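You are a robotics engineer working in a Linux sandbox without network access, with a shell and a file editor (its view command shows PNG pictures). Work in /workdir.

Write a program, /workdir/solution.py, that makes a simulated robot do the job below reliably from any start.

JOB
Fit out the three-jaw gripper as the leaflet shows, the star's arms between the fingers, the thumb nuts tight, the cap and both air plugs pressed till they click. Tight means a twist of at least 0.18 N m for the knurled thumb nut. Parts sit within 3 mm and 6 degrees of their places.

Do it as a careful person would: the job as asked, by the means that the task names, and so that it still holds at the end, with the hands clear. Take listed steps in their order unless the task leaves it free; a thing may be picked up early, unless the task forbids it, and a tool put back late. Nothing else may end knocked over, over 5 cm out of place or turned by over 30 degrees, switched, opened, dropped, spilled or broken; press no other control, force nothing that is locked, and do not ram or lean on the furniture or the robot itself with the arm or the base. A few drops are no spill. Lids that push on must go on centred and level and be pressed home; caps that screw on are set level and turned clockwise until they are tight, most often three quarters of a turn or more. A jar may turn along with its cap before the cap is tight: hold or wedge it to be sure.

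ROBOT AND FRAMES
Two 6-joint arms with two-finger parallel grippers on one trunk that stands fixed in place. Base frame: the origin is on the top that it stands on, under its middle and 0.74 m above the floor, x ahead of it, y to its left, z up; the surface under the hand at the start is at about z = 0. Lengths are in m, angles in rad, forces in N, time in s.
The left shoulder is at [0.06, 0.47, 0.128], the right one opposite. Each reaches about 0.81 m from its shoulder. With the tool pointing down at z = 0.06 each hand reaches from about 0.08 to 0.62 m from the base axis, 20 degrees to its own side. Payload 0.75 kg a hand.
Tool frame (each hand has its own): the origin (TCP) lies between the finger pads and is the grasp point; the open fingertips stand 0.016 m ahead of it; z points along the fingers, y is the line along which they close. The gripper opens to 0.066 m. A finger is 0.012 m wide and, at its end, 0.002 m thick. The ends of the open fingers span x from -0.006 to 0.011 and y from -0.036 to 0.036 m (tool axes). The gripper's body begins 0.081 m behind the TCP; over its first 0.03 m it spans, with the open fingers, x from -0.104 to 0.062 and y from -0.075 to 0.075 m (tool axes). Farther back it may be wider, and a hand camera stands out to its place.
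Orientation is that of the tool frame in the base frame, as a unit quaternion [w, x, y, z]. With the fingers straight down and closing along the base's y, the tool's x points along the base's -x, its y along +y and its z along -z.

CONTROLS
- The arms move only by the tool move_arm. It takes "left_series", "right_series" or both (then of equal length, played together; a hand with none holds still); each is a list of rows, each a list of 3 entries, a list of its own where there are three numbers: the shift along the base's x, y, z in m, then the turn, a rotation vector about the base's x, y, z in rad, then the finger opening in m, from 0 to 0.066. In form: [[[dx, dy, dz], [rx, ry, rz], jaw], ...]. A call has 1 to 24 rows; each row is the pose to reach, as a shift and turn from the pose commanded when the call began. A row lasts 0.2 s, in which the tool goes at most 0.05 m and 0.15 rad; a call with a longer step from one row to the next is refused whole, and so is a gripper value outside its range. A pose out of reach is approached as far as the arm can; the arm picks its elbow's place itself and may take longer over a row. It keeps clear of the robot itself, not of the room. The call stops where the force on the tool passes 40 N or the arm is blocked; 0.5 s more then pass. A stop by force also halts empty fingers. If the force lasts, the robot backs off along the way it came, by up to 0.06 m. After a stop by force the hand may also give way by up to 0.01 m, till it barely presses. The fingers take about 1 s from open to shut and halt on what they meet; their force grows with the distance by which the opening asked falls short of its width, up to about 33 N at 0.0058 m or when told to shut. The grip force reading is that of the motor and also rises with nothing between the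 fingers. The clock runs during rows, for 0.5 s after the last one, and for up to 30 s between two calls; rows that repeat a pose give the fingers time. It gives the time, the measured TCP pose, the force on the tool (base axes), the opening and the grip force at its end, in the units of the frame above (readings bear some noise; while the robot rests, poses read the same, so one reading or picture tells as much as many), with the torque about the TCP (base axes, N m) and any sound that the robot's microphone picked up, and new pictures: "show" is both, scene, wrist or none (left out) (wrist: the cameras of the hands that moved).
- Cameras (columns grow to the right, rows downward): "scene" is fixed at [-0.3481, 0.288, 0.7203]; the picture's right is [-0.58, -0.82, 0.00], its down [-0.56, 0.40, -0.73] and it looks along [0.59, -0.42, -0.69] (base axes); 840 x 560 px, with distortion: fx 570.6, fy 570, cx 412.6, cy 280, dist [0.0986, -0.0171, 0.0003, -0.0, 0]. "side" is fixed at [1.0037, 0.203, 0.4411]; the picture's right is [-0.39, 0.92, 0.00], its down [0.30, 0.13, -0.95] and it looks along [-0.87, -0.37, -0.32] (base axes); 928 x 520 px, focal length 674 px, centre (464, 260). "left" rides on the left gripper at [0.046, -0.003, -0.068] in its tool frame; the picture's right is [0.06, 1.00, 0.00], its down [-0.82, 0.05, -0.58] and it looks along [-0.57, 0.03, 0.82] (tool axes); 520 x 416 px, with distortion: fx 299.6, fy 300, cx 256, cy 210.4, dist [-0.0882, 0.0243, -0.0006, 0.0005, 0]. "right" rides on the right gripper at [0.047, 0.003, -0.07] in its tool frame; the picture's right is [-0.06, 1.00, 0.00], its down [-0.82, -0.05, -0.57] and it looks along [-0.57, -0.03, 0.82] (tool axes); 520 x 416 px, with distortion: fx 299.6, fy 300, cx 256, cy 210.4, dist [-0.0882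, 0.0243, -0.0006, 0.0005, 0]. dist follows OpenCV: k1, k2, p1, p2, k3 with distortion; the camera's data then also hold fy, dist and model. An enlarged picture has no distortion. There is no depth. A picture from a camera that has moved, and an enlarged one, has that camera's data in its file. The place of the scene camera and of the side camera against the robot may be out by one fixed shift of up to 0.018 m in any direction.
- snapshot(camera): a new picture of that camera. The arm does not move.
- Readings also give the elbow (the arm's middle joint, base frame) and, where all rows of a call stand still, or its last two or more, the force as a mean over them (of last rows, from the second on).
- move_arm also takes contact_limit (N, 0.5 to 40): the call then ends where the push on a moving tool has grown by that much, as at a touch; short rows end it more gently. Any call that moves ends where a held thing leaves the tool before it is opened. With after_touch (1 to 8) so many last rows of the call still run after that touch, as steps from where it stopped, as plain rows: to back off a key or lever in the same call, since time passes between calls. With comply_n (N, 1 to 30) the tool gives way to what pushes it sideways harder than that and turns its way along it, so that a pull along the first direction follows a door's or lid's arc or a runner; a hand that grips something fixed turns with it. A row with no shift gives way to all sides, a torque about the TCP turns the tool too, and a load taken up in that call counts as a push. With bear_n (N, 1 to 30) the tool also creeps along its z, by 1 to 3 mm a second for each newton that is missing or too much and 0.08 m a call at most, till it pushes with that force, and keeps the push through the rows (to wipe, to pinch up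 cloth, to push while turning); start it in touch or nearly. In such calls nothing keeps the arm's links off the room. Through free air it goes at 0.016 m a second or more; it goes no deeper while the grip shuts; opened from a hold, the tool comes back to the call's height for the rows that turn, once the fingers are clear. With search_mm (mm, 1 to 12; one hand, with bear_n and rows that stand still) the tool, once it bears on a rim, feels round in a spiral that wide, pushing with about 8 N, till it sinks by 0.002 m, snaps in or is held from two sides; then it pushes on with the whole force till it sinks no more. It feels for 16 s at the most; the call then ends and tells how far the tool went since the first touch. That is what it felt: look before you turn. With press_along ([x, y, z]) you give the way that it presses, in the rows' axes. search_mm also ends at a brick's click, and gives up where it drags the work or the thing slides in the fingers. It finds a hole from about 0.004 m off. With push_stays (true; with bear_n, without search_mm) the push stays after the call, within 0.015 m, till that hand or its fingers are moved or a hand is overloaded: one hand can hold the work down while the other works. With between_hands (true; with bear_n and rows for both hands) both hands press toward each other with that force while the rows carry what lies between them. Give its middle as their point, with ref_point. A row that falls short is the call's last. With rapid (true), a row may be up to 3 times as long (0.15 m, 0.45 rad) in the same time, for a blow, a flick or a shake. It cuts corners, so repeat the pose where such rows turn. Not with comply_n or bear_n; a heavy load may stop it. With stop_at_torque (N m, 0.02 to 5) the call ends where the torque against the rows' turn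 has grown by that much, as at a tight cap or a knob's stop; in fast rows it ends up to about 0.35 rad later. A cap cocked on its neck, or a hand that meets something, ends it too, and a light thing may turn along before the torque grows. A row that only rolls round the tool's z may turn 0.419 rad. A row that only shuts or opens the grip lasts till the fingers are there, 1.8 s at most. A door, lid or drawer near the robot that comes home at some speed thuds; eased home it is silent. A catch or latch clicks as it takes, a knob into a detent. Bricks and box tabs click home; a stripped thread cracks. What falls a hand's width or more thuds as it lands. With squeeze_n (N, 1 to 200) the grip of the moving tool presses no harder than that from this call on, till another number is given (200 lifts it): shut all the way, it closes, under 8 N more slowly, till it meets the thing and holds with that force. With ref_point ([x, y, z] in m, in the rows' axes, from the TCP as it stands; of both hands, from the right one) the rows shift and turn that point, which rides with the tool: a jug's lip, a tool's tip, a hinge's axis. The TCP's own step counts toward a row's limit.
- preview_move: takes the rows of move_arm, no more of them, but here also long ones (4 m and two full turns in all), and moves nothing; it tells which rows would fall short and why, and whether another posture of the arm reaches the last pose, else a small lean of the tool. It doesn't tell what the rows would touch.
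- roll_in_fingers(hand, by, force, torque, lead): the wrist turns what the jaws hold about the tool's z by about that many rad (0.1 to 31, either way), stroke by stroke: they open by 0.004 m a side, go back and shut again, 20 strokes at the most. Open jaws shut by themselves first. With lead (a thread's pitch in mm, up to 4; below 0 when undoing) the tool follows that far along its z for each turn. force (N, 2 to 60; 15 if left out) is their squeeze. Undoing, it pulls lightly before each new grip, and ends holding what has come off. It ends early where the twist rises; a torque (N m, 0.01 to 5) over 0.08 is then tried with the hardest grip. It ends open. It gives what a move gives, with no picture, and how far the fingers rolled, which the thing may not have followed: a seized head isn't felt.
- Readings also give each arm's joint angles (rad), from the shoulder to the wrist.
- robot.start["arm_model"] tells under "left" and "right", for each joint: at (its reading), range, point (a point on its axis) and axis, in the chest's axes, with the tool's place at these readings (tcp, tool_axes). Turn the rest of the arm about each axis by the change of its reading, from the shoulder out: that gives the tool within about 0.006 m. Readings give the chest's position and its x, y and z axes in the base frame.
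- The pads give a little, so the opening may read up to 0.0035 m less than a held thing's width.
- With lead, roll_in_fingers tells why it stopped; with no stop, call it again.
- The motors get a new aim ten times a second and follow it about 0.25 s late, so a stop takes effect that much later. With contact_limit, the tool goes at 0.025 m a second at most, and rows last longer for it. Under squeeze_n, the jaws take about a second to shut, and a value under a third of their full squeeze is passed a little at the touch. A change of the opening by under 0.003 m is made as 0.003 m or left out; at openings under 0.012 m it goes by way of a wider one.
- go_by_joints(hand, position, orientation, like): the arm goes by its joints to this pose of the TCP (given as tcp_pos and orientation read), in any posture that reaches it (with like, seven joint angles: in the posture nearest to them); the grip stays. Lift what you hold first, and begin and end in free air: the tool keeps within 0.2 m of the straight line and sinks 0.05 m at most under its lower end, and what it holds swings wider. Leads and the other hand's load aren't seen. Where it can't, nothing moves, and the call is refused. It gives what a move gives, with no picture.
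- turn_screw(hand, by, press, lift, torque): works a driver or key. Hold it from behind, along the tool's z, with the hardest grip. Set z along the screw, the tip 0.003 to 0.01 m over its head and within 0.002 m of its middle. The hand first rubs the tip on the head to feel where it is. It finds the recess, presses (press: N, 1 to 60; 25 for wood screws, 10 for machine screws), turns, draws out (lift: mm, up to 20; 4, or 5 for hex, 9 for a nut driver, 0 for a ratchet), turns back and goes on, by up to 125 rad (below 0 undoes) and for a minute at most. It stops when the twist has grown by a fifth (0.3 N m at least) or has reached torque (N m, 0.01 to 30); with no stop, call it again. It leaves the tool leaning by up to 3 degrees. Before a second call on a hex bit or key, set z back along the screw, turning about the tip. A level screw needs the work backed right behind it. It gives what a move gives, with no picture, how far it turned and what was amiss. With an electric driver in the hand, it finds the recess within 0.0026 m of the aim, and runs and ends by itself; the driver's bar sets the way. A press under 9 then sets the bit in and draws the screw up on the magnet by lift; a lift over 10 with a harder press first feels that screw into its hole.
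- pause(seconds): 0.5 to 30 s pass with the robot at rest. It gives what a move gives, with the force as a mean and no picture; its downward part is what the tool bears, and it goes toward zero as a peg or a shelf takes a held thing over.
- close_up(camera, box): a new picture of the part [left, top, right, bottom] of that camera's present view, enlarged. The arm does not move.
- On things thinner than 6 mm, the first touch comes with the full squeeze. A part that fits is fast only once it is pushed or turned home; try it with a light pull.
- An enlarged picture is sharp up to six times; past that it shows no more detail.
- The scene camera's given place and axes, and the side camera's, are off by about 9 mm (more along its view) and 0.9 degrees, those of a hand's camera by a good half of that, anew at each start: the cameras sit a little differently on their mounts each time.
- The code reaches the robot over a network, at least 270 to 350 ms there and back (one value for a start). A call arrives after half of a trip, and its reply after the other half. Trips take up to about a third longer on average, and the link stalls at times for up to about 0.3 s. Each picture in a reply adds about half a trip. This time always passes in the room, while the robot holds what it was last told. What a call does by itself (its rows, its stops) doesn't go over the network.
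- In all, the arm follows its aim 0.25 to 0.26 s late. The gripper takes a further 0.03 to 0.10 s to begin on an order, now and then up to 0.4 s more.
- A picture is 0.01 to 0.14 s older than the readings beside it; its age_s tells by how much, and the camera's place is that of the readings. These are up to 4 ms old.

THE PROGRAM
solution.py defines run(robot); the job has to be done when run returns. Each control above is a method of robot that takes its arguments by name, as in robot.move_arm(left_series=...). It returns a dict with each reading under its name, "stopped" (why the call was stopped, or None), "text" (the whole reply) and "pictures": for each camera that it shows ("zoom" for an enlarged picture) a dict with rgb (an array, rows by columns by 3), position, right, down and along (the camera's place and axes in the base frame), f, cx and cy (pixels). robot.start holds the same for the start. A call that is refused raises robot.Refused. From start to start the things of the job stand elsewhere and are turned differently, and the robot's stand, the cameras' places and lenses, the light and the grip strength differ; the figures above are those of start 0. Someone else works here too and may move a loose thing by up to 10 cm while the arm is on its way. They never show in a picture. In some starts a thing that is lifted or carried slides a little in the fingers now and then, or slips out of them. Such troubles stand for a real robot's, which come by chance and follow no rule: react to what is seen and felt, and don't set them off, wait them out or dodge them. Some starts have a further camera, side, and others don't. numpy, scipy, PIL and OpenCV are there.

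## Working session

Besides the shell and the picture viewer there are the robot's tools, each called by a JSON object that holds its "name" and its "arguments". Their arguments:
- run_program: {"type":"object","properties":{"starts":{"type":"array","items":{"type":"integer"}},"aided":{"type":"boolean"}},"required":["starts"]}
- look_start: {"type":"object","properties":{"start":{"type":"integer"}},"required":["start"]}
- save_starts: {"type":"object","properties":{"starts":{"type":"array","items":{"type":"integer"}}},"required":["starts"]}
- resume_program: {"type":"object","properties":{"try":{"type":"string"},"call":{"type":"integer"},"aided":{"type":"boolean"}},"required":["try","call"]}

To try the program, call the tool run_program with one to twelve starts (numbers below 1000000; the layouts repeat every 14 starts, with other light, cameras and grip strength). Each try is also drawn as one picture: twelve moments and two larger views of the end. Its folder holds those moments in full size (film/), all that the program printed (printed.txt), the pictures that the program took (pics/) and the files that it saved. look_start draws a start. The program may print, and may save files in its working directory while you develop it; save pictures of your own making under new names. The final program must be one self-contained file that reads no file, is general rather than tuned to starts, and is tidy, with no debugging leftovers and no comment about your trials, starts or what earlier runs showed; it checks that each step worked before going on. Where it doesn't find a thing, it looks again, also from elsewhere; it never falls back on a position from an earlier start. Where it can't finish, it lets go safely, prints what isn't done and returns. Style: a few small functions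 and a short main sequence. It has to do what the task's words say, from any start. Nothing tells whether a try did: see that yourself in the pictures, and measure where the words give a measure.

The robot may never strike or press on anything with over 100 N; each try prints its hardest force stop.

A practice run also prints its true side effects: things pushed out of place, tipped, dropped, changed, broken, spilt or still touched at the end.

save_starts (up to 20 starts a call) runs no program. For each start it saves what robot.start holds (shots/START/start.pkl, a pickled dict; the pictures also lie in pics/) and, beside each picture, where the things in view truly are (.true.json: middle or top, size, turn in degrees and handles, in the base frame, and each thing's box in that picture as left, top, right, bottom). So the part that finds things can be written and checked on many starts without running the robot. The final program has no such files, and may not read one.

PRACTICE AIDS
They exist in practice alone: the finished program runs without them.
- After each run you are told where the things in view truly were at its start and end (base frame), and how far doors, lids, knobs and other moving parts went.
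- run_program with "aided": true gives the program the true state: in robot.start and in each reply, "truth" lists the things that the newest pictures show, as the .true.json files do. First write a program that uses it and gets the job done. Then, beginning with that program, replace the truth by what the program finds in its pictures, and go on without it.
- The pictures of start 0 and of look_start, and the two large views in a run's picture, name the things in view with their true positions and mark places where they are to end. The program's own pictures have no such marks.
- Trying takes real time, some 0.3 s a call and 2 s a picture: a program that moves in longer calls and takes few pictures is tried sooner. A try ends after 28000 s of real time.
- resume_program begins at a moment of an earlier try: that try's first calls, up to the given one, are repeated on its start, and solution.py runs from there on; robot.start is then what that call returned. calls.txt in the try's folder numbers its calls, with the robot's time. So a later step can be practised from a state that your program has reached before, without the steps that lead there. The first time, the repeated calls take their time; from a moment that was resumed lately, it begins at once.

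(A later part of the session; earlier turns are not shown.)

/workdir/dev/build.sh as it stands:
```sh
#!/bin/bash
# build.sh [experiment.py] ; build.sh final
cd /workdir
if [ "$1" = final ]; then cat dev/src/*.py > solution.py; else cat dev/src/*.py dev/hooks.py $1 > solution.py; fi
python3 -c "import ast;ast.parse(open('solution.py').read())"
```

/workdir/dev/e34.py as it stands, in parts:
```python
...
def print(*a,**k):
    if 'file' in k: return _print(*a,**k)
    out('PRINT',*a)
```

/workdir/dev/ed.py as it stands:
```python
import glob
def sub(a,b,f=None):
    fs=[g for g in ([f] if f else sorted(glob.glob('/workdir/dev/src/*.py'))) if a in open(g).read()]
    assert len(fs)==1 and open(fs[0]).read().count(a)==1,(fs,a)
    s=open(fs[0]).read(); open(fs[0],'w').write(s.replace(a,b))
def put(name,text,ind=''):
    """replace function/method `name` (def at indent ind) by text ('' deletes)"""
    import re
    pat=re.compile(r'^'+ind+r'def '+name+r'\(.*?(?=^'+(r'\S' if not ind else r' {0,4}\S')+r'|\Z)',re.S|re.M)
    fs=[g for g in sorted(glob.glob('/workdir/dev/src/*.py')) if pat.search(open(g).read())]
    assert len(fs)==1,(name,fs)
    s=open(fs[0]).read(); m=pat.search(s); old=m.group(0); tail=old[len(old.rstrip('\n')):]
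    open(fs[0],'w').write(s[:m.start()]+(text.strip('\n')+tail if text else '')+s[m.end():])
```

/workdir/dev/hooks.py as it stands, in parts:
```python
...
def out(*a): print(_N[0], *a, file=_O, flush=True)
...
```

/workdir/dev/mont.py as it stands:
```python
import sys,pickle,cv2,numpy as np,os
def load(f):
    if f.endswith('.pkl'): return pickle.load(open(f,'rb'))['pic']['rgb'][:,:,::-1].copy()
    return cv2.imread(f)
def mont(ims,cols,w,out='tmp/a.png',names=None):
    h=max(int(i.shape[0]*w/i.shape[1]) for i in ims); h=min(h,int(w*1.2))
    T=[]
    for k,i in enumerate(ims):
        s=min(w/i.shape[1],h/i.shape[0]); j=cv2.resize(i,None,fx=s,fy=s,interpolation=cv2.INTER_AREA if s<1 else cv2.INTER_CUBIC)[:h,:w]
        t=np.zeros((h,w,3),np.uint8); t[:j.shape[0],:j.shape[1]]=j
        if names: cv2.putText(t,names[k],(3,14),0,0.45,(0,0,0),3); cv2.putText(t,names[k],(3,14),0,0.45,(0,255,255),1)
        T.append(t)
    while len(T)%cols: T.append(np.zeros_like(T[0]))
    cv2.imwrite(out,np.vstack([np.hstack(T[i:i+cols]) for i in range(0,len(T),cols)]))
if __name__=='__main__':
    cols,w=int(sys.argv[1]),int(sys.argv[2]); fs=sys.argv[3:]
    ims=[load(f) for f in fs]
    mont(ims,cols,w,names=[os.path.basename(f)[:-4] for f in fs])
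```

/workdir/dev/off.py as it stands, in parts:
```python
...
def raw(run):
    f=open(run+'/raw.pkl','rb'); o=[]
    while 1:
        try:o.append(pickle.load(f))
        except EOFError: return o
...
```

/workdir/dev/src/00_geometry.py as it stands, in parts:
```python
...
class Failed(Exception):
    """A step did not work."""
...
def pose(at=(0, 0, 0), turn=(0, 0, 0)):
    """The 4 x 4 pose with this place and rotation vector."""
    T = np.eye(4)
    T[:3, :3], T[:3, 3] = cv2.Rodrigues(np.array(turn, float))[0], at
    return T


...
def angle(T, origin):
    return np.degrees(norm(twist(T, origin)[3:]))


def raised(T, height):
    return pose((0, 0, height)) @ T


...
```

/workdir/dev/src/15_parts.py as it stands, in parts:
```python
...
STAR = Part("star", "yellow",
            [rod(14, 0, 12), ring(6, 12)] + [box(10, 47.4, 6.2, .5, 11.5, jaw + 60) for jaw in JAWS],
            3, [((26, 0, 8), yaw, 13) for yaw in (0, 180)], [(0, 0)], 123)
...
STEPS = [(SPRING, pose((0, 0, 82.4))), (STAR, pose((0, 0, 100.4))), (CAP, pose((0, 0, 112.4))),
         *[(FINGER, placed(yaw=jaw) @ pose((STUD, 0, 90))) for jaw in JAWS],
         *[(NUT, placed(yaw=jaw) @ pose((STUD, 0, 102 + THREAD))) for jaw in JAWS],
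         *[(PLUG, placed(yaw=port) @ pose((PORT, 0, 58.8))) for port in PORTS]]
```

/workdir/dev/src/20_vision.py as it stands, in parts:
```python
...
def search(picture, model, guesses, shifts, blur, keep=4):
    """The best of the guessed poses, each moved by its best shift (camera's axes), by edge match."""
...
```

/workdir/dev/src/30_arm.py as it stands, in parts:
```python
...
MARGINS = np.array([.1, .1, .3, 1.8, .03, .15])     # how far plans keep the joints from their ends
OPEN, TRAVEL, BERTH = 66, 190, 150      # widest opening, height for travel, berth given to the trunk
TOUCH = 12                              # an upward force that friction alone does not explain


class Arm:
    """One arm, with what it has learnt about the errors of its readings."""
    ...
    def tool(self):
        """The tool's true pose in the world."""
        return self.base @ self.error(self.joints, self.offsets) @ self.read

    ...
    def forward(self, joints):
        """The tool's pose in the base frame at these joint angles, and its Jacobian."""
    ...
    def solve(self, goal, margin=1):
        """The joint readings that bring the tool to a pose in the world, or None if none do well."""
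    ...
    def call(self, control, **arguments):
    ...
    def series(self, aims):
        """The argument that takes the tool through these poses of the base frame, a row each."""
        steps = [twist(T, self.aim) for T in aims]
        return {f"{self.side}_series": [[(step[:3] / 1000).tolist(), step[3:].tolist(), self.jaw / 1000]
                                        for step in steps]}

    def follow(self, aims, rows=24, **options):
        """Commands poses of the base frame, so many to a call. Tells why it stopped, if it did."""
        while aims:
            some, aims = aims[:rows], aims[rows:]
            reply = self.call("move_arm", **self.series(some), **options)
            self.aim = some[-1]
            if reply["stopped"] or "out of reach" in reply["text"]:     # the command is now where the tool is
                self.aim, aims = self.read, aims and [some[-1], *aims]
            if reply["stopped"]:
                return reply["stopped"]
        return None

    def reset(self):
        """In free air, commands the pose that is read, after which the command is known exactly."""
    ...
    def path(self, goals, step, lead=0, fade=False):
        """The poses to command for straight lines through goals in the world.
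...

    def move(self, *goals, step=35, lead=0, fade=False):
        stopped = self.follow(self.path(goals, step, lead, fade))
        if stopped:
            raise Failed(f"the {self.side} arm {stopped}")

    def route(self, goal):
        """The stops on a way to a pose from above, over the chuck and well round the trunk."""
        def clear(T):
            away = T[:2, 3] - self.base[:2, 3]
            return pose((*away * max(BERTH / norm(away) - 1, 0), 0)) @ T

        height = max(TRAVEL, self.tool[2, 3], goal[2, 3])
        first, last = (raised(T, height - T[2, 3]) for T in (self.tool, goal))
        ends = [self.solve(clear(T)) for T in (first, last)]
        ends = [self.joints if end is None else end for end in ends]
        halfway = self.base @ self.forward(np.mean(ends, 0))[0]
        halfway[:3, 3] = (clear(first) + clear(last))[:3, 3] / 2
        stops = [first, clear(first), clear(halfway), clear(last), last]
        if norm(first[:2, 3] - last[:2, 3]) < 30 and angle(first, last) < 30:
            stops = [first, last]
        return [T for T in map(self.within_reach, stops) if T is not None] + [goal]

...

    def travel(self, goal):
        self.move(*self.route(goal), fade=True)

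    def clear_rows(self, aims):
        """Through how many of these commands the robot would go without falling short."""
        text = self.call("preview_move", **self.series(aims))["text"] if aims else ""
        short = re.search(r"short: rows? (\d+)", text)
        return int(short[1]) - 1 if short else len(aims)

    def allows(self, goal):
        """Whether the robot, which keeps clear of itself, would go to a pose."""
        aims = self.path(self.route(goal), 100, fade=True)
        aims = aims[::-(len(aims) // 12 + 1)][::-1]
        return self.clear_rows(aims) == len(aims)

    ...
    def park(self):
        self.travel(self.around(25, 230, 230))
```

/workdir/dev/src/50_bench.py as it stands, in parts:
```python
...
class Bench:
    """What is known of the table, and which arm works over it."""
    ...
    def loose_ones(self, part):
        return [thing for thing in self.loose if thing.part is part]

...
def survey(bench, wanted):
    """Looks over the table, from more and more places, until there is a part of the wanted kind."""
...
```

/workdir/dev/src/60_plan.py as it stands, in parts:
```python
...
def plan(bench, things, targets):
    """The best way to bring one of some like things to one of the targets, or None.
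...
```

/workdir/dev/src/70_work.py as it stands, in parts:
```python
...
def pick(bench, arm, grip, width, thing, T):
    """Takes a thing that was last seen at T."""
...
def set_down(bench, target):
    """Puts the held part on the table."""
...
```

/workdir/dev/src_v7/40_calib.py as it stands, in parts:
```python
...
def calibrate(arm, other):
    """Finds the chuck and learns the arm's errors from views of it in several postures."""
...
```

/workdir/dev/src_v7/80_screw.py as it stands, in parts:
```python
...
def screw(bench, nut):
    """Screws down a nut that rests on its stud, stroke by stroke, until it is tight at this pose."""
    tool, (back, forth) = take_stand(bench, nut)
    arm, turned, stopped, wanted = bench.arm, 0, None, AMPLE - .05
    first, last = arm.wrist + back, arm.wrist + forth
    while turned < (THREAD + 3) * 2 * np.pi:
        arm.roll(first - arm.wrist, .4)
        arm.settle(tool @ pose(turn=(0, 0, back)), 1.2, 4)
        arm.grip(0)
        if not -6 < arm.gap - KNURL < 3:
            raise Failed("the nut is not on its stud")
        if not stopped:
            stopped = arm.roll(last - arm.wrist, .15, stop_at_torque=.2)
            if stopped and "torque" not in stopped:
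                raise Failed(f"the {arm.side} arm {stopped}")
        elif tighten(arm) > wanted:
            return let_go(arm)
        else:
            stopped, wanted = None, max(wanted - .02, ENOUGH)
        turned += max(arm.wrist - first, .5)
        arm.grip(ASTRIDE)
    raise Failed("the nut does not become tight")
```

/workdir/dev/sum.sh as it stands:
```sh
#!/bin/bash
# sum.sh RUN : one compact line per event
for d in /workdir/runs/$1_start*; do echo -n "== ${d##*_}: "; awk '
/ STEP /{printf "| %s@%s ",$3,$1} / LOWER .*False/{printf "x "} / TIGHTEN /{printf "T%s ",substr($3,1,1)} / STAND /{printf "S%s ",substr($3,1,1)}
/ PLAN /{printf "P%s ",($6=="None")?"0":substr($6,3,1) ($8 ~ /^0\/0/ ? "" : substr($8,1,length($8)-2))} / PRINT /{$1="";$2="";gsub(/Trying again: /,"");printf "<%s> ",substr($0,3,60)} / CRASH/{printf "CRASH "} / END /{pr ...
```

```bash
cd /workdir && cat > dev/p_tmp.py <<'EOF'
from ed import *
put('follow','''
    def follow(self, aims, rows=24, **options):
        """Commands poses of the base frame, so many to a call. Tells why it stopped, if it did."""
        while aims:
            some = aims[:rows]
            reply = self.call("move_arm", **self.series(some), **options)
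            short = re.search(r"out of reach.*?row (\\d+)", reply["text"])       # such a row ends the call
            aims = aims[int(short[1]) if short else rows:]
            self.aim = self.read if short or reply["stopped"] else some[-1]
            if reply["stopped"] or short and aims:
                return reply["stopped"] or SHORT
        return None
''','    ')
put('travel','''
    def travel(self, goal):
        """Goes to a pose from above, giving the trunk a wider berth if the robot asks for that."""
        for berth in BERTHS:
            stopped = self.follow(self.path(self.route(goal, berth), 35, fade=True))
            if stopped != SHORT:
                break
        self.check(stopped)
''','    ')
put('move','''
    def check(self, stopped):
        if stopped:
            raise Failed(f"the {self.side} arm {stopped}")

    def move(self, goal, step=35, lead=0):
        self.check(self.follow(self.path([goal], step, lead)))
''','    ')
sub('def route(self, goal):','def route(self, goal, berth):')
sub('max(BERTH / norm(away)','max(berth / norm(away)')
sub('self.path(self.route(goal), 100, fade=True)','self.path(self.route(goal, BERTHS[0]), 100, fade=True)')
sub('''OPEN, TRAVEL, BERTH = 66, 190, 150      # widest opening, height for travel, berth given to the trunk
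TOUCH = 12                              # an upward force that friction alone does not explain
''','''OPEN, TRAVEL = 66, 190                              # the widest opening, and the height for travel
BERTHS = (150, 190, 230)                            # how far from the trunk's axis the tool travels
TOUCH = 12                                          # an upward force that friction alone does not explain
SHORT = "fell short"
''')
sub('''            if stopped and "torque" not in stopped:
                raise Failed(f"the {arm.side} arm {stopped}")
''','''            if stopped and "torque" not in stopped:
                arm.check(stopped)
''')
EOF
cd dev && python3 p_tmp.py; cd ..; grep -n '\.move(' dev/src/*.py; awk 'length>110{print FILENAME": "FNR": "$0}' dev/src/*.py; cd dev; python3 - <<'EOF'
from off import *
t=[x[4]['text'] for x in raw('/workdir/runs/030_start71') if x[0]==185][0]; print(t[600:]); print(re.search(r"out of reach.*?row (\d+)",t)[1])
for n in (599,):
  r=[x for x in raw('/workdir/runs/027_start39') if x[0]==n][0]; print(r[4]['text'][600:])
EOF
```

```text
dev/src/30_arm.py:215:            self.move(pose(tool[:3, 3] + shift, .7 * miss[3:]) @ pose(-tool[:3, 3]) @ tool, step=4)
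dev/src/30_arm.py:219:        self.move(goal @ pose((0, 0, -24)))
dev/src/30_arm.py:222:            self.move(goal @ pose((0, 0, -5)), step=6)
dev/src/30_arm.py:240:        self.move(raised(self.tool, height), step=6, lead=(0, -.025, -.011, 0, .003, 0))
dev/src/70_work.py:76:    arm.move(raised(tool, 6), step=6)
dev/src/70_work.py:87:    arm.move(pose(T[:3, 3] + (*shift, -sink), .6 * miss[3:]) @ pose(-T[:3, 3]) @ arm.tool)
dev/src/70_work.py:110:    arm.move(raised(goal, part.entry + 22 - goal[2, 3]) @ inv(arm.held[1]))
 1.306, -0.201]
right_elbow: [0.0331, -0.392, 0.4231]
right hand out of reach, approached as far as the arm can: row 12 (row 12: the arm would meet the robot's body; short by 0.004 m and 0.017 rad)
right joints allow a turn about the tool's z of: [0.0, -2.793]
chest position: [0.0001, 0.0, 0.1282]
chest axes: [[1.0, 0.0, 0.0], [0.0, 1.0, 0.0], [0.0, 0.0, 1.0]]
12
65, 0.644]
right_elbow: [0.033, -0.221, 0.3031]
right hand out of reach, approached as far as the arm can: row 12 (row 12: the arm would meet the robot's body; short by 0.016 m and 0.0 rad)
right joints allow a turn about the tool's z of: [2.269, -2.618]
chest position: [0.0, 0.0, 0.1281]
chest axes: [[1.0, 0.0, 0.0], [0.0, 1.0, 0.0], [0.0, 0.0, 1.0]]
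```

```bash
cd /workdir && cat > dev/e38.py <<'EOF'

def experiment(robot):
    left, right = Arm(robot, "left"), Arm(robot, "right")
    right.park(); calibrate(left, None); left.park(); calibrate(right, left); b=Bench((left,right)); _B[0]=b
    survey(b,STAR); goal=STEPS[1][1]; things=b.loose_ones(STAR); home=things[0].pose
    tried=[]
    for k in range(4):
        b.vain[:]=tried
        way=plan(b,b.loose_ones(STAR),[goal@t for t in STAR.twins])
        if not way: break
        tried.append(way[4]@way[1])
        try:
            if not pick(b,*way[:-1]): continue
            a=b.arm; a.travel(raised(way[-1],60)@inv(a.held[1])); out('PRINT there',a.wrist)
            set_down(b,way[4])
        except Failed as e:
            out('PRINT',e); break
EOF
dev/build.sh dev/e38.py
```

```text
(no output)
```

{"name": "run_program", "arguments": {"starts": [71,70]}}

```text
start 71: the program ran to its end; ended at 260 s after 89 calls; force stops 0; side effects: grip star is still touched; picture: runs/031_start71/film.png
truly, at the start (base frame, m): green spring middle [0.26, 0.273, 0.009], turned 1.0 degrees; pusher star middle [-0.094, -0.088, 0.006], turned 104.0 degrees; gripper finger middle [0.218, -0.185, 0.015], turned 139.0 degrees; gripper finger middle [0.06, -0.207, 0.015], turned -30.0 degrees; gripper finger middle [0.114, -0.306, 0.015], turned 169.0 degrees; red cap middle [0.426, -0.002, 0.019], turned 32.0 degrees; knurled thumb nut middle [0.347, 0.05, 0.027], turned 98.0 degrees; knurled thumb nut middle [0.401, 0.057, 0.027], turned 98.0 degrees; knurled thumb nut middle [0.456, 0.065, 0.027], turned 98.0 degrees; blue air plug middle [0.107, 0.136, 0.027], turned 163.0 degrees; blue air plug middle [0.122, 0.184, 0.027], turned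 163.0 degrees; parts board middle [0.405, 0.03, 0.01], turned 8.0 degrees; plug holder middle [0.115, 0.16, 0.013], turned 73.0 degrees
truly, at the end (base frame, m): green spring middle [0.26, 0.273, 0.009], turned 1.0 degrees; pusher star middle [-0.095, -0.088, 0.156], turned 105.0 degrees; gripper finger middle [0.218, -0.185, 0.015], turned 139.0 degrees; gripper finger middle [0.06, -0.207, 0.015], turned -30.0 degrees; gripper finger middle [0.114, -0.306, 0.015], turned 169.0 degrees; red cap middle [0.426, -0.002, 0.019], turned 32.0 degrees; knurled thumb nut middle [0.347, 0.05, 0.027], turned 98.0 degrees; knurled thumb nut middle [0.401, 0.057, 0.027], turned 98.0 degrees; knurled thumb nut middle [0.456, 0.065, 0.027], turned 98.0 degrees; blue air plug middle [0.107, 0.136, 0.027], turned 163.0 degrees; blue air plug middle [0.122, 0.184, 0.027], turned 163.0 degrees; leaflet middle [-0.123, 0.167, 0.133], turned 46.0 degrees; plug holder middle [0.115, 0.16, 0.013], turned 73.0 degrees; parts board middle [0.405, 0.03, 0.01], turned 8.0 degrees

start 70: the program ran to its end; ended at 429 s after 159 calls; force stops 0; side effects: none; picture: runs/031_start70/film.png
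truly, at the start (base frame, m): green spring middle [0.323, -0.043, 0.009], turned 29.0 degrees; pusher star middle [-0.08, -0.138, 0.006], turned 93.0 degrees; gripper finger middle [0.239, -0.225, 0.015], turned 115.0 degrees; gripper finger middle [0.067, -0.192, 0.015], turned 172.0 degrees; gripper finger middle [0.015, -0.294, 0.015], turned 179.0 degrees; red cap middle [0.405, 0.039, 0.019], turned 114.0 degrees; knurled thumb nut middle [0.332, 0.067, 0.027], turned 114.0 degrees; knurled thumb nut middle [0.382, 0.09, 0.027], turned 114.0 degrees; knurled thumb nut middle [0.432, 0.113, 0.027], turned 114.0 degrees; blue air plug middle [0.095, 0.187, 0.027], turned 136.0 degrees; blue air plug middle [0.129, 0.223, 0.027], turned 136.0 degrees; parts board middle [0.394, 0.065, 0.01], turned 24.0 degrees; plug holder middle [0.112, 0.205, 0.013], turned 46.0 degrees
truly, at the end (base frame, m): green spring middle [0.323, -0.043, 0.009], turned 29.0 degrees; pusher star middle [-0.078, -0.137, 0.006], turned 91.0 degrees; gripper finger middle [0.239, -0.225, 0.015], turned 115.0 degrees; gripper finger middle [0.067, -0.192, 0.015], turned 172.0 degrees; gripper finger middle [0.015, -0.294, 0.015], turned 179.0 degrees; red cap middle [0.405, 0.039, 0.019], turned 114.0 degrees; knurled thumb nut middle [0.332, 0.067, 0.027], turned 114.0 degrees; knurled thumb nut middle [0.382, 0.09, 0.027], turned 114.0 degrees; knurled thumb nut middle [0.432, 0.113, 0.027], turned 114.0 degrees; blue air plug middle [0.095, 0.187, 0.027], turned 136.0 degrees; blue air plug middle [0.129, 0.223, 0.027], turned 136.0 degrees; plug holder middle [0.112, 0.205, 0.013], turned 46.0 degrees; leaflet middle [-0.122, 0.173, 0.133], turned 44.0 degrees; parts board middle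 [0.394, 0.065, 0.01], turned 24.0 degrees
```

```bash
cd /workdir && dev/sum.sh 031 | cut -c1-700; grep -h -A2 'out of reach' runs/031*/out.txt | sed -E 's/ +/ /g' | cut -c1-250
```

```text
== start70: Pr10/10 <there -0.016438722796013265> Pr <there 0.04340265138346004> Pr1/0 <there -1.0961880304247686> Pr1/0 <there 0.011240009919232487> END 159 575
== start71: Pr10/10 <the right arm fell short> END 89 353
77 . r 24 t242 [-131.8 -213.8 222.2] [5.8 8. ] F [ 4.3 -10.4 -6. ] tz0.02 w106 gap 29.0 right hand out of reach, approached as far as the arm can: row 22 (row 22: the arm would meet the robot's body; short by 0.003 m and 0.0 rad)
78 . r 11 t243 [-131.6 -211.9 222.2] [5.8 8. ] F [ 1.7 -4.1 -0.5] tz-0.02 w106 gap 29.0 right hand out of reach, approached as far as the arm can: row 2 (row 2: the arm would meet the robot's body; short by 0.004 m and 0.017 rad)
79 . r 11 t246 [-133.6 -209. 79.4] [4. 9.] F [-1.1 2.1 4.3] tz-0.05 w111 gap 29.0 
80 RECOG star [-142. -224. 6.] [-145.8 -225.1 0.3] lean 0 yaw 59 [0.55, 0.55, 0.55, 0.66, 0.66, 0.66, 0.55, 0.66] (array([-4. , -0.9, 0.3]), array([ 0. , 0. , -0.1]))
--
87 . r 24 t258 [-131.1 -202.8 169.9] [6.3 8.2] F [-0.1 0.8 -6.9] tz0.01 w107 gap 12.9 right hand out of reach, approached as far as the arm can: row 8 (row 8: the arm would meet the robot's body; short by 0.019 m and 0.0 rad)
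88 . r 24 t259 [-131.1 -202.7 170.3] [6.1 8.2] F [ 0. 1.3 -5.8] tz0.02 w107 gap 12.9 right hand out of reach, approached as far as the arm can: row 1 (row 1: the arm would meet the robot's body; short by 0.011 m and 0.0 rad)
89 . r 24 t260 [-131.4 -202.6 170.9] [6.1 8.2] F [-0.6 2.1 -5.1] tz0.00 w107 gap 12.9 right hand out of reach, approached as far as the arm can: row 1 (row 1: the arm would meet the robot's body; short by 0.01 m and 0.0 rad)
89 PRINT the right arm fell short
89 END wall 353 cpu 75
```

```bash
cd /workdir && cat > dev/p_tmp.py <<'EOF'
from ed import *
put('route','''
    def route(self, goal, wider=0):
        """The stops on a way to a pose from above, over the chuck and well round the trunk.

        A way that is to keep wider of the trunk also slants at its ends.
        """
        def clear(T):
            away = T[:2, 3] - self.base[:2, 3]
            return pose((*away * max((BERTH + wider) / norm(away) - 1, 0), 0)) @ T

        height = max(TRAVEL, self.tool[2, 3], goal[2, 3])
        first, last = (raised(T, height - T[2, 3]) for T in (self.tool, goal))
        ends = [self.solve(clear(T)) for T in (first, last)]
        ends = [self.joints if end is None else end for end in ends]
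        halfway = self.base @ self.forward(np.mean(ends, 0))[0]
        halfway[:3, 3] = (clear(first) + clear(last))[:3, 3] / 2
        stops = [clear(first), clear(halfway), clear(last)]
        if not wider:
            near = norm(first[:2, 3] - last[:2, 3]) < 30 and angle(first, last) < 30
            stops = [first, last] if near else [first, *stops, last]
        return [T for T in map(self.within_reach, stops) if T is not None] + [goal]
''','    ')
sub('''        for berth in BERTHS:
            stopped = self.follow(self.path(self.route(goal, berth), 35, fade=True))''','''        for wider in (0, 40, 80):
            stopped = self.follow(self.path(self.route(goal, wider), 35, fade=True))''')
sub('self.path(self.route(goal, BERTHS[0]), 100, fade=True)','self.path(self.route(goal), 100, fade=True)')
sub('''OPEN, TRAVEL = 66, 190                              # the widest opening, and the height for travel
BERTHS = (150, 190, 230)                            # how far from the trunk's axis the tool travels
TOUCH = 12                                          # an upward force that friction alone does not explain
SHORT = "fell short"
''','''OPEN, TRAVEL, BERTH = 66, 190, 150      # widest opening, height for travel, berth given to the trunk
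TOUCH = 12                              # an upward force that friction alone does not explain
SHORT = "fell short"
''')
EOF
cd dev && python3 p_tmp.py; cd ..; dev/build.sh dev/e38.py
```

```text
(no output)
```

{"name": "run_program", "arguments": {"starts": [71,57]}}

```text
start 71: the program ran to its end; ended at 511 s after 214 calls; force stops 0; side effects: none; picture: runs/032_start71/film.png
truly, at the start (base frame, m): green spring middle [0.26, 0.273, 0.009], turned 1.0 degrees; pusher star middle [-0.094, -0.088, 0.006], turned 104.0 degrees; gripper finger middle [0.218, -0.185, 0.015], turned 139.0 degrees; gripper finger middle [0.06, -0.207, 0.015], turned -30.0 degrees; gripper finger middle [0.114, -0.306, 0.015], turned 169.0 degrees; red cap middle [0.426, -0.002, 0.019], turned 32.0 degrees; knurled thumb nut middle [0.347, 0.05, 0.027], turned 98.0 degrees; knurled thumb nut middle [0.401, 0.057, 0.027], turned 98.0 degrees; knurled thumb nut middle [0.456, 0.065, 0.027], turned 98.0 degrees; blue air plug middle [0.107, 0.136, 0.027], turned 163.0 degrees; blue air plug middle [0.122, 0.184, 0.027], turned 163.0 degrees; parts board middle [0.405, 0.03, 0.01], turned 8.0 degrees; plug holder middle [0.115, 0.16, 0.013], turned 73.0 degrees
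truly, at the end (base frame, m): green spring middle [0.26, 0.273, 0.009], turned 1.0 degrees; pusher star middle [-0.092, -0.091, 0.006], turned 103.0 degrees; gripper finger middle [0.218, -0.185, 0.015], turned 139.0 degrees; gripper finger middle [0.06, -0.207, 0.015], turned -30.0 degrees; gripper finger middle [0.114, -0.306, 0.015], turned 169.0 degrees; red cap middle [0.426, -0.002, 0.019], turned 32.0 degrees; knurled thumb nut middle [0.347, 0.05, 0.027], turned 98.0 degrees; knurled thumb nut middle [0.401, 0.057, 0.027], turned 98.0 degrees; knurled thumb nut middle [0.456, 0.065, 0.027], turned 98.0 degrees; blue air plug middle [0.107, 0.136, 0.027], turned 163.0 degrees; blue air plug middle [0.122, 0.184, 0.027], turned 163.0 degrees; leaflet middle [-0.123, 0.167, 0.133], turned 46.0 degrees; plug holder middle [0.115, 0.16, 0.013], turned 73.0 degrees; parts board middle [0.405, 0.03, 0.01], turned 8.0 degrees

start 57: the program ran to its end; ended at 513 s after 218 calls; force stops 0; side effects: none; picture: runs/032_start57/film.png
truly, at the start (base frame, m): green spring middle [0.26, 0.273, 0.009], turned 1.0 degrees; pusher star middle [-0.094, -0.088, 0.006], turned 104.0 degrees; gripper finger middle [0.218, -0.185, 0.015], turned 139.0 degrees; gripper finger middle [0.06, -0.207, 0.015], turned -30.0 degrees; gripper finger middle [0.114, -0.306, 0.015], turned 169.0 degrees; red cap middle [0.426, -0.002, 0.019], turned 32.0 degrees; knurled thumb nut middle [0.347, 0.05, 0.027], turned 98.0 degrees; knurled thumb nut middle [0.401, 0.057, 0.027], turned 98.0 degrees; knurled thumb nut middle [0.456, 0.065, 0.027], turned 98.0 degrees; blue air plug middle [0.107, 0.136, 0.027], turned 163.0 degrees; blue air plug middle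 [0.122, 0.184, 0.027], turned 163.0 degrees; parts board middle [0.405, 0.03, 0.01], turned 8.0 degrees; plug holder middle [0.115, 0.16, 0.013], turned 73.0 degrees
truly, at the end (base frame, m): green spring middle [0.26, 0.273, 0.009], turned 1.0 degrees; pusher star middle [-0.089, -0.092, 0.006], turned 105.0 degrees; gripper finger middle [0.218, -0.185, 0.015], turned 139.0 degrees; gripper finger middle [0.06, -0.207, 0.015], turned -30.0 degrees; gripper finger middle [0.114, -0.306, 0.015], turned 169.0 degrees; red cap middle [0.426, -0.002, 0.019], turned 32.0 degrees; knurled thumb nut middle [0.347, 0.05, 0.027], turned 98.0 degrees; knurled thumb nut middle [0.401, 0.057, 0.027], turned 98.0 degrees; knurled thumb nut middle [0.456, 0.065, 0.027], turned 98.0 degrees; blue air plug middle [0.107, 0.136, 0.027], turned 163.0 degrees; blue air plug middle [0.122, 0.184, 0.027], turned 163.0 degrees; leaflet middle [-0.123, 0.167, 0.133], turned 46.0 degrees; plug holder middle [0.115, 0.16, 0.013], turned 73.0 degrees; parts board middle [0.405, 0.03, 0.01], turned 8.0 degrees
```

```bash
cd /workdir && dev/sum.sh 032 | cut -c1-700; grep -h -A2 'out of reach' runs/032*/out.txt | sed -E 's/ +/ /g; s/hand out of reach, approached as far as the arm can//' | cut -c1-200
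```

```text
== start57: Pr10/10 <there 0.10172617201463784> Pr20/20 <there -0.8718651734033067> Pr20/20 <there 0.13677759626318065> Pr11/10 <there -1.0994315144031337> END 218 803
== start71: Pr10/10 <there 0.16186224212488648> Pr10/10 <there -1.054388318650265> Pr11/10 <there -0.8747649454401577> Pr10/10 <there 0.1418426537958561> END 214 815
90 . r 24 t253 [-128.1 -200.9 156.2] [6.5 8.2] F [ 0.2 -1.4 -7.2] tz0.04 w108 gap 13.0 right : row 7 (row 7: the arm would meet the robot's body; short by 0.013 m and 0.0 rad)
91 . r 24 t259 [ -1. -184.4 202.8] [-1.5 1.6] F [-1.5 8.9 3.8] tz-0.03 w69 gap 13.0 
92 . r 24 t264 [ -4.2 30.4 202.6] [-6.9 6.5] F [ -3.8 -11.6 -5.6] tz-0.07 w5 gap 13.0 
--
110 . r 24 t295 [-133.2 -198.4 160.7] [5.8 9.7] F [ 0. -0.4 -5.7] tz0.05 w108 gap 30.9 right : row 6 (row 6: the arm would meet the robot's body; short by 0.004 m and 0.0 rad)
111 . r 24 t300 [ 36.4 -233.5 244.2] [1.8 2.1] F [-2.2 8.2 4.4] tz-0.01 w93 gap 30.9 
112 . r 24 t306 [ 286.4 -171.4 244.5] [-2.9 -0.8] F [-5.2 -2.3 -3.6] tz0.06 w10 gap 30.9 
--
163 . r 24 t401 [-152.1 -218.8 194.6] [-19.4 1. ] F [-4. 11.6 2.9] tz0.08 w-15 gap 13.0 right : row 14 (row 14: the arm would meet the robot's body; short by 0.014 m and 0.035 rad)
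164 . r 24 t406 [ 23.8 -131.7 204.7] [-17.8 11.5] F [-1.3 -7.1 -3.5] tz0.07 w-6 gap 13.0 
165 . r 14 t410 [ -8.8 23.4 194.7] [-10.4 19.4] F [1.5 1.9 3.5] tz0.02 w8 gap 13.0 
--
85 . r 24 t245 [-138.3 -217.2 189. ] [-9.4 0.4] F [-4.4 10.7 2.9] tz0.08 w-12 gap 12.9 right : row 13 (row 13: the arm would meet the robot's body; short by 0.018 m and 0.052 rad)
86 . r 24 t250 [ 19.5 -82.6 200.8] [-9. 7.5] F [-3.1 -8.6 -5.6] tz-0.03 w-2 gap 12.9 
87 . r 11 t254 [ -9.7 22.3 195.7] [-4.7 12.1] F [0.2 1.3 3.6] tz0.02 w9 gap 12.9 
--
89 . r 15 t260 [-106.5 -205.4 202.3] [-12.1 3.2] F [ 3.2 -8.2 -5.2] tz-0.02 w-9 gap 12.9 right : row 1 (row 1: the arm would meet the robot's body; short by 0.011 m and 0.035 rad)
90 . r 24 t266 [-176. -252.9 122.1] [-11.4 1.8] F [-1.5 0.5 4. ] tz0.01 w-12 gap 12.9 
91 . r 5 t268 [-171.6 -227.7 49.3] [-11.2 1.9] F [-0.6 2. 4.5] tz0.04 w-17 gap 12.9 
--
200 . r 24 t472 [-129.9 -202.7 179. ] [7. 8.7] F [ 0. -1.1 -5.8] tz0.00 w108 gap 12.9 right : row 8 (row 8: the arm would meet the robot's body; short by 0.009 m and 0.0 rad)
201 . r 24 t478 [ -6.9 -189.4 200.7] [-0.6 2.9] F [-2. 10.3 2.5] tz0.01 w73 gap 12.9 
202 . r 24 t484 [ -1. 20.4 202.3] [-5.1 8. ] F [ -2.9 -11.1 -5.9] tz-0.04 w8 gap 12.9 
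--
205 . r 24 t495 [-128.4 -207.5 209.6] [6.1 9.7] F [ 3.8 -10.1 -6.2] tz-0.02 w107 gap 12.9 right : row 18 (row 18: the arm would meet the robot's body; short by 0.004 m and 0.0 rad)
206 . r 21 t500 [-130.7 -201.3 48.5] [8.1 8.9] F [-0.9 1.8 3.7] tz-0.10 w112 gap 12.9 
207 inspect 0.58 [31.4 1.1 16.7] [-0.1 0.1 2.2] [-0.7 -4.3 -0.2]
```

```bash
cd /workdir && cat > dev/p_tmp.py <<'EOF'
from ed import *
put('check','','    ')
put('move','''
    def move(self, *goals, step=35, lead=0, fade=False):
        """Goes through poses of the world. Tells whether the robot went all the way."""
        stopped = self.follow(self.path(goals, step, lead, fade))
        if stopped and stopped != SHORT:
            raise Failed(f"the {self.side} arm {stopped}")
        return not stopped
''','    ')
put('travel','''
    def travel(self, goal):
        if not any(self.move(*self.route(goal, wider), fade=True) for wider in (0, 40, 80)):
            raise Failed(f"the {self.side} arm finds no way to {goal[:3, 3].round()}")
''','    ')
sub('''                arm.check(stopped)
''','''                raise Failed(f"the {arm.side} arm {stopped}")
''')
EOF
cd dev && python3 p_tmp.py; cd ..; sed -n 108,200p dev/src/30_arm.py; dev/build.sh; rm -rf dev/src_v7; cp -r dev/src dev/src_v7
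```

```text
        """The argument that takes the tool through these poses of the base frame, a row each."""
        steps = [twist(T, self.aim) for T in aims]
        return {f"{self.side}_series": [[(step[:3] / 1000).tolist(), step[3:].tolist(), self.jaw / 1000]
                                        for step in steps]}

    def follow(self, aims, rows=24, **options):
        """Commands poses of the base frame, so many to a call. Tells why it stopped, if it did."""
        while aims:
            some = aims[:rows]
            reply = self.call("move_arm", **self.series(some), **options)
            short = re.search(r"out of reach.*?row (\d+)", reply["text"])       # such a row ends the call
            aims = aims[int(short[1]) if short else rows:]
            self.aim = self.read if short or reply["stopped"] else some[-1]
            if reply["stopped"] or short and aims:
                return reply["stopped"] or SHORT
        return None

    def reset(self):
        """In free air, commands the pose that is read, after which the command is known exactly."""
        aim = self.read
        at, turn, like = (self.reading(name).tolist() for name in ("tcp_pos", "orientation", "joint angles"))
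        self.call("go_by_joints", hand=self.side, position=at, orientation=turn, like=like)
        self.aim = aim

    def path(self, goals, step, lead=0, fade=False):
        """The poses to command for straight lines through goals in the world.

        The joints lag behind their commands. That lag is kept up, unless it is to fade on the way;
        lead is added to it.
        """
        joints, read = self.joints, self.read
        lag = np.linalg.solve(self.forward(joints)[1], twist(self.aim, read))
        rest = inv(self.error(joints, lag) @ read) @ self.aim
        way = [(joints, read[:3, 3])]
        for goal in goals:
            (joints, at), end = way[-1], self.solve(goal, .3)
            if end is None:
                raise Failed(f"the {self.side} arm cannot reach {goal[:3, 3].round()}")
            shift = self.forward(end)[0][:3, 3] - at
            n = int(max(norm(shift) / step, abs(end - joints).sum() / .12)) + 1
            way += [(joints + t * (end - joints), at + t * shift) for t in np.arange(1, n + 1) / n]
        aims = []
        for k, (joints, at) in enumerate(way[1:], 2):
            T = self.forward(joints + lag * (1 - fade * k / len(way)) + lead)[0]
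            aims.append(pose(at - self.forward(joints)[0][:3, 3]) @ T @ rest)
        return aims

    def move(self, *goals, step=35, lead=0, fade=False):
        """Goes through poses of the world. Tells whether the robot went all the way."""
        stopped = self.follow(self.path(goals, step, lead, fade))
        if stopped and stopped != SHORT:
            raise Failed(f"the {self.side} arm {stopped}")
        return not stopped

    def route(self, goal, wider=0):
        """The stops on a way to a pose from above, over the chuck and well round the trunk.

        A way that is to keep wider of the trunk also slants at its ends.
        """
        def clear(T):
            away = T[:2, 3] - self.base[:2, 3]
            return pose((*away * max((BERTH + wider) / norm(away) - 1, 0), 0)) @ T

        height = max(TRAVEL, self.tool[2, 3], goal[2, 3])
        first, last = (raised(T, height - T[2, 3]) for T in (self.tool, goal))
        ends = [self.solve(clear(T)) for T in (first, last)]
        ends = [self.joints if end is None else end for end in ends]
        halfway = self.base @ self.forward(np.mean(ends, 0))[0]
        halfway[:3, 3] = (clear(first) + clear(last))[:3, 3] / 2
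        stops = [clear(first), clear(halfway), clear(last)]
        if not wider:
            near = norm(first[:2, 3] - last[:2, 3]) < 30 and angle(first, last) < 30
            stops = [first, last] if near else [first, *stops, last]
        return [T for T in map(self.within_reach, stops) if T is not None] + [goal]

    def within_reach(self, T):
        """A pose, drawn toward the shoulder if the arm needs that, or None."""
        inward = placed(yaw=self.outward(T[:3, 3]))[:3, 0]
        tries = (pose(-inward * back) @ T for back in range(0, 160, 20))
        return next((T for T in tries if self.solve(T) is not None), None)

    def travel(self, goal):
        if not any(self.move(*self.route(goal, wider), fade=True) for wider in (0, 40, 80)):
            raise Failed(f"the {self.side} arm finds no way to {goal[:3, 3].round()}")

    def clear_rows(self, aims):
        """Through how many of these commands the robot would go without falling short."""
        text = self.call("preview_move", **self.series(aims))["text"] if aims else ""
        short = re.search(r"short: rows? (\d+)", text)
        return int(short[1]) - 1 if short else len(aims)

    def allows(self, goal):
        """Whether the robot, which keeps clear of itself, would go to a pose."""
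```

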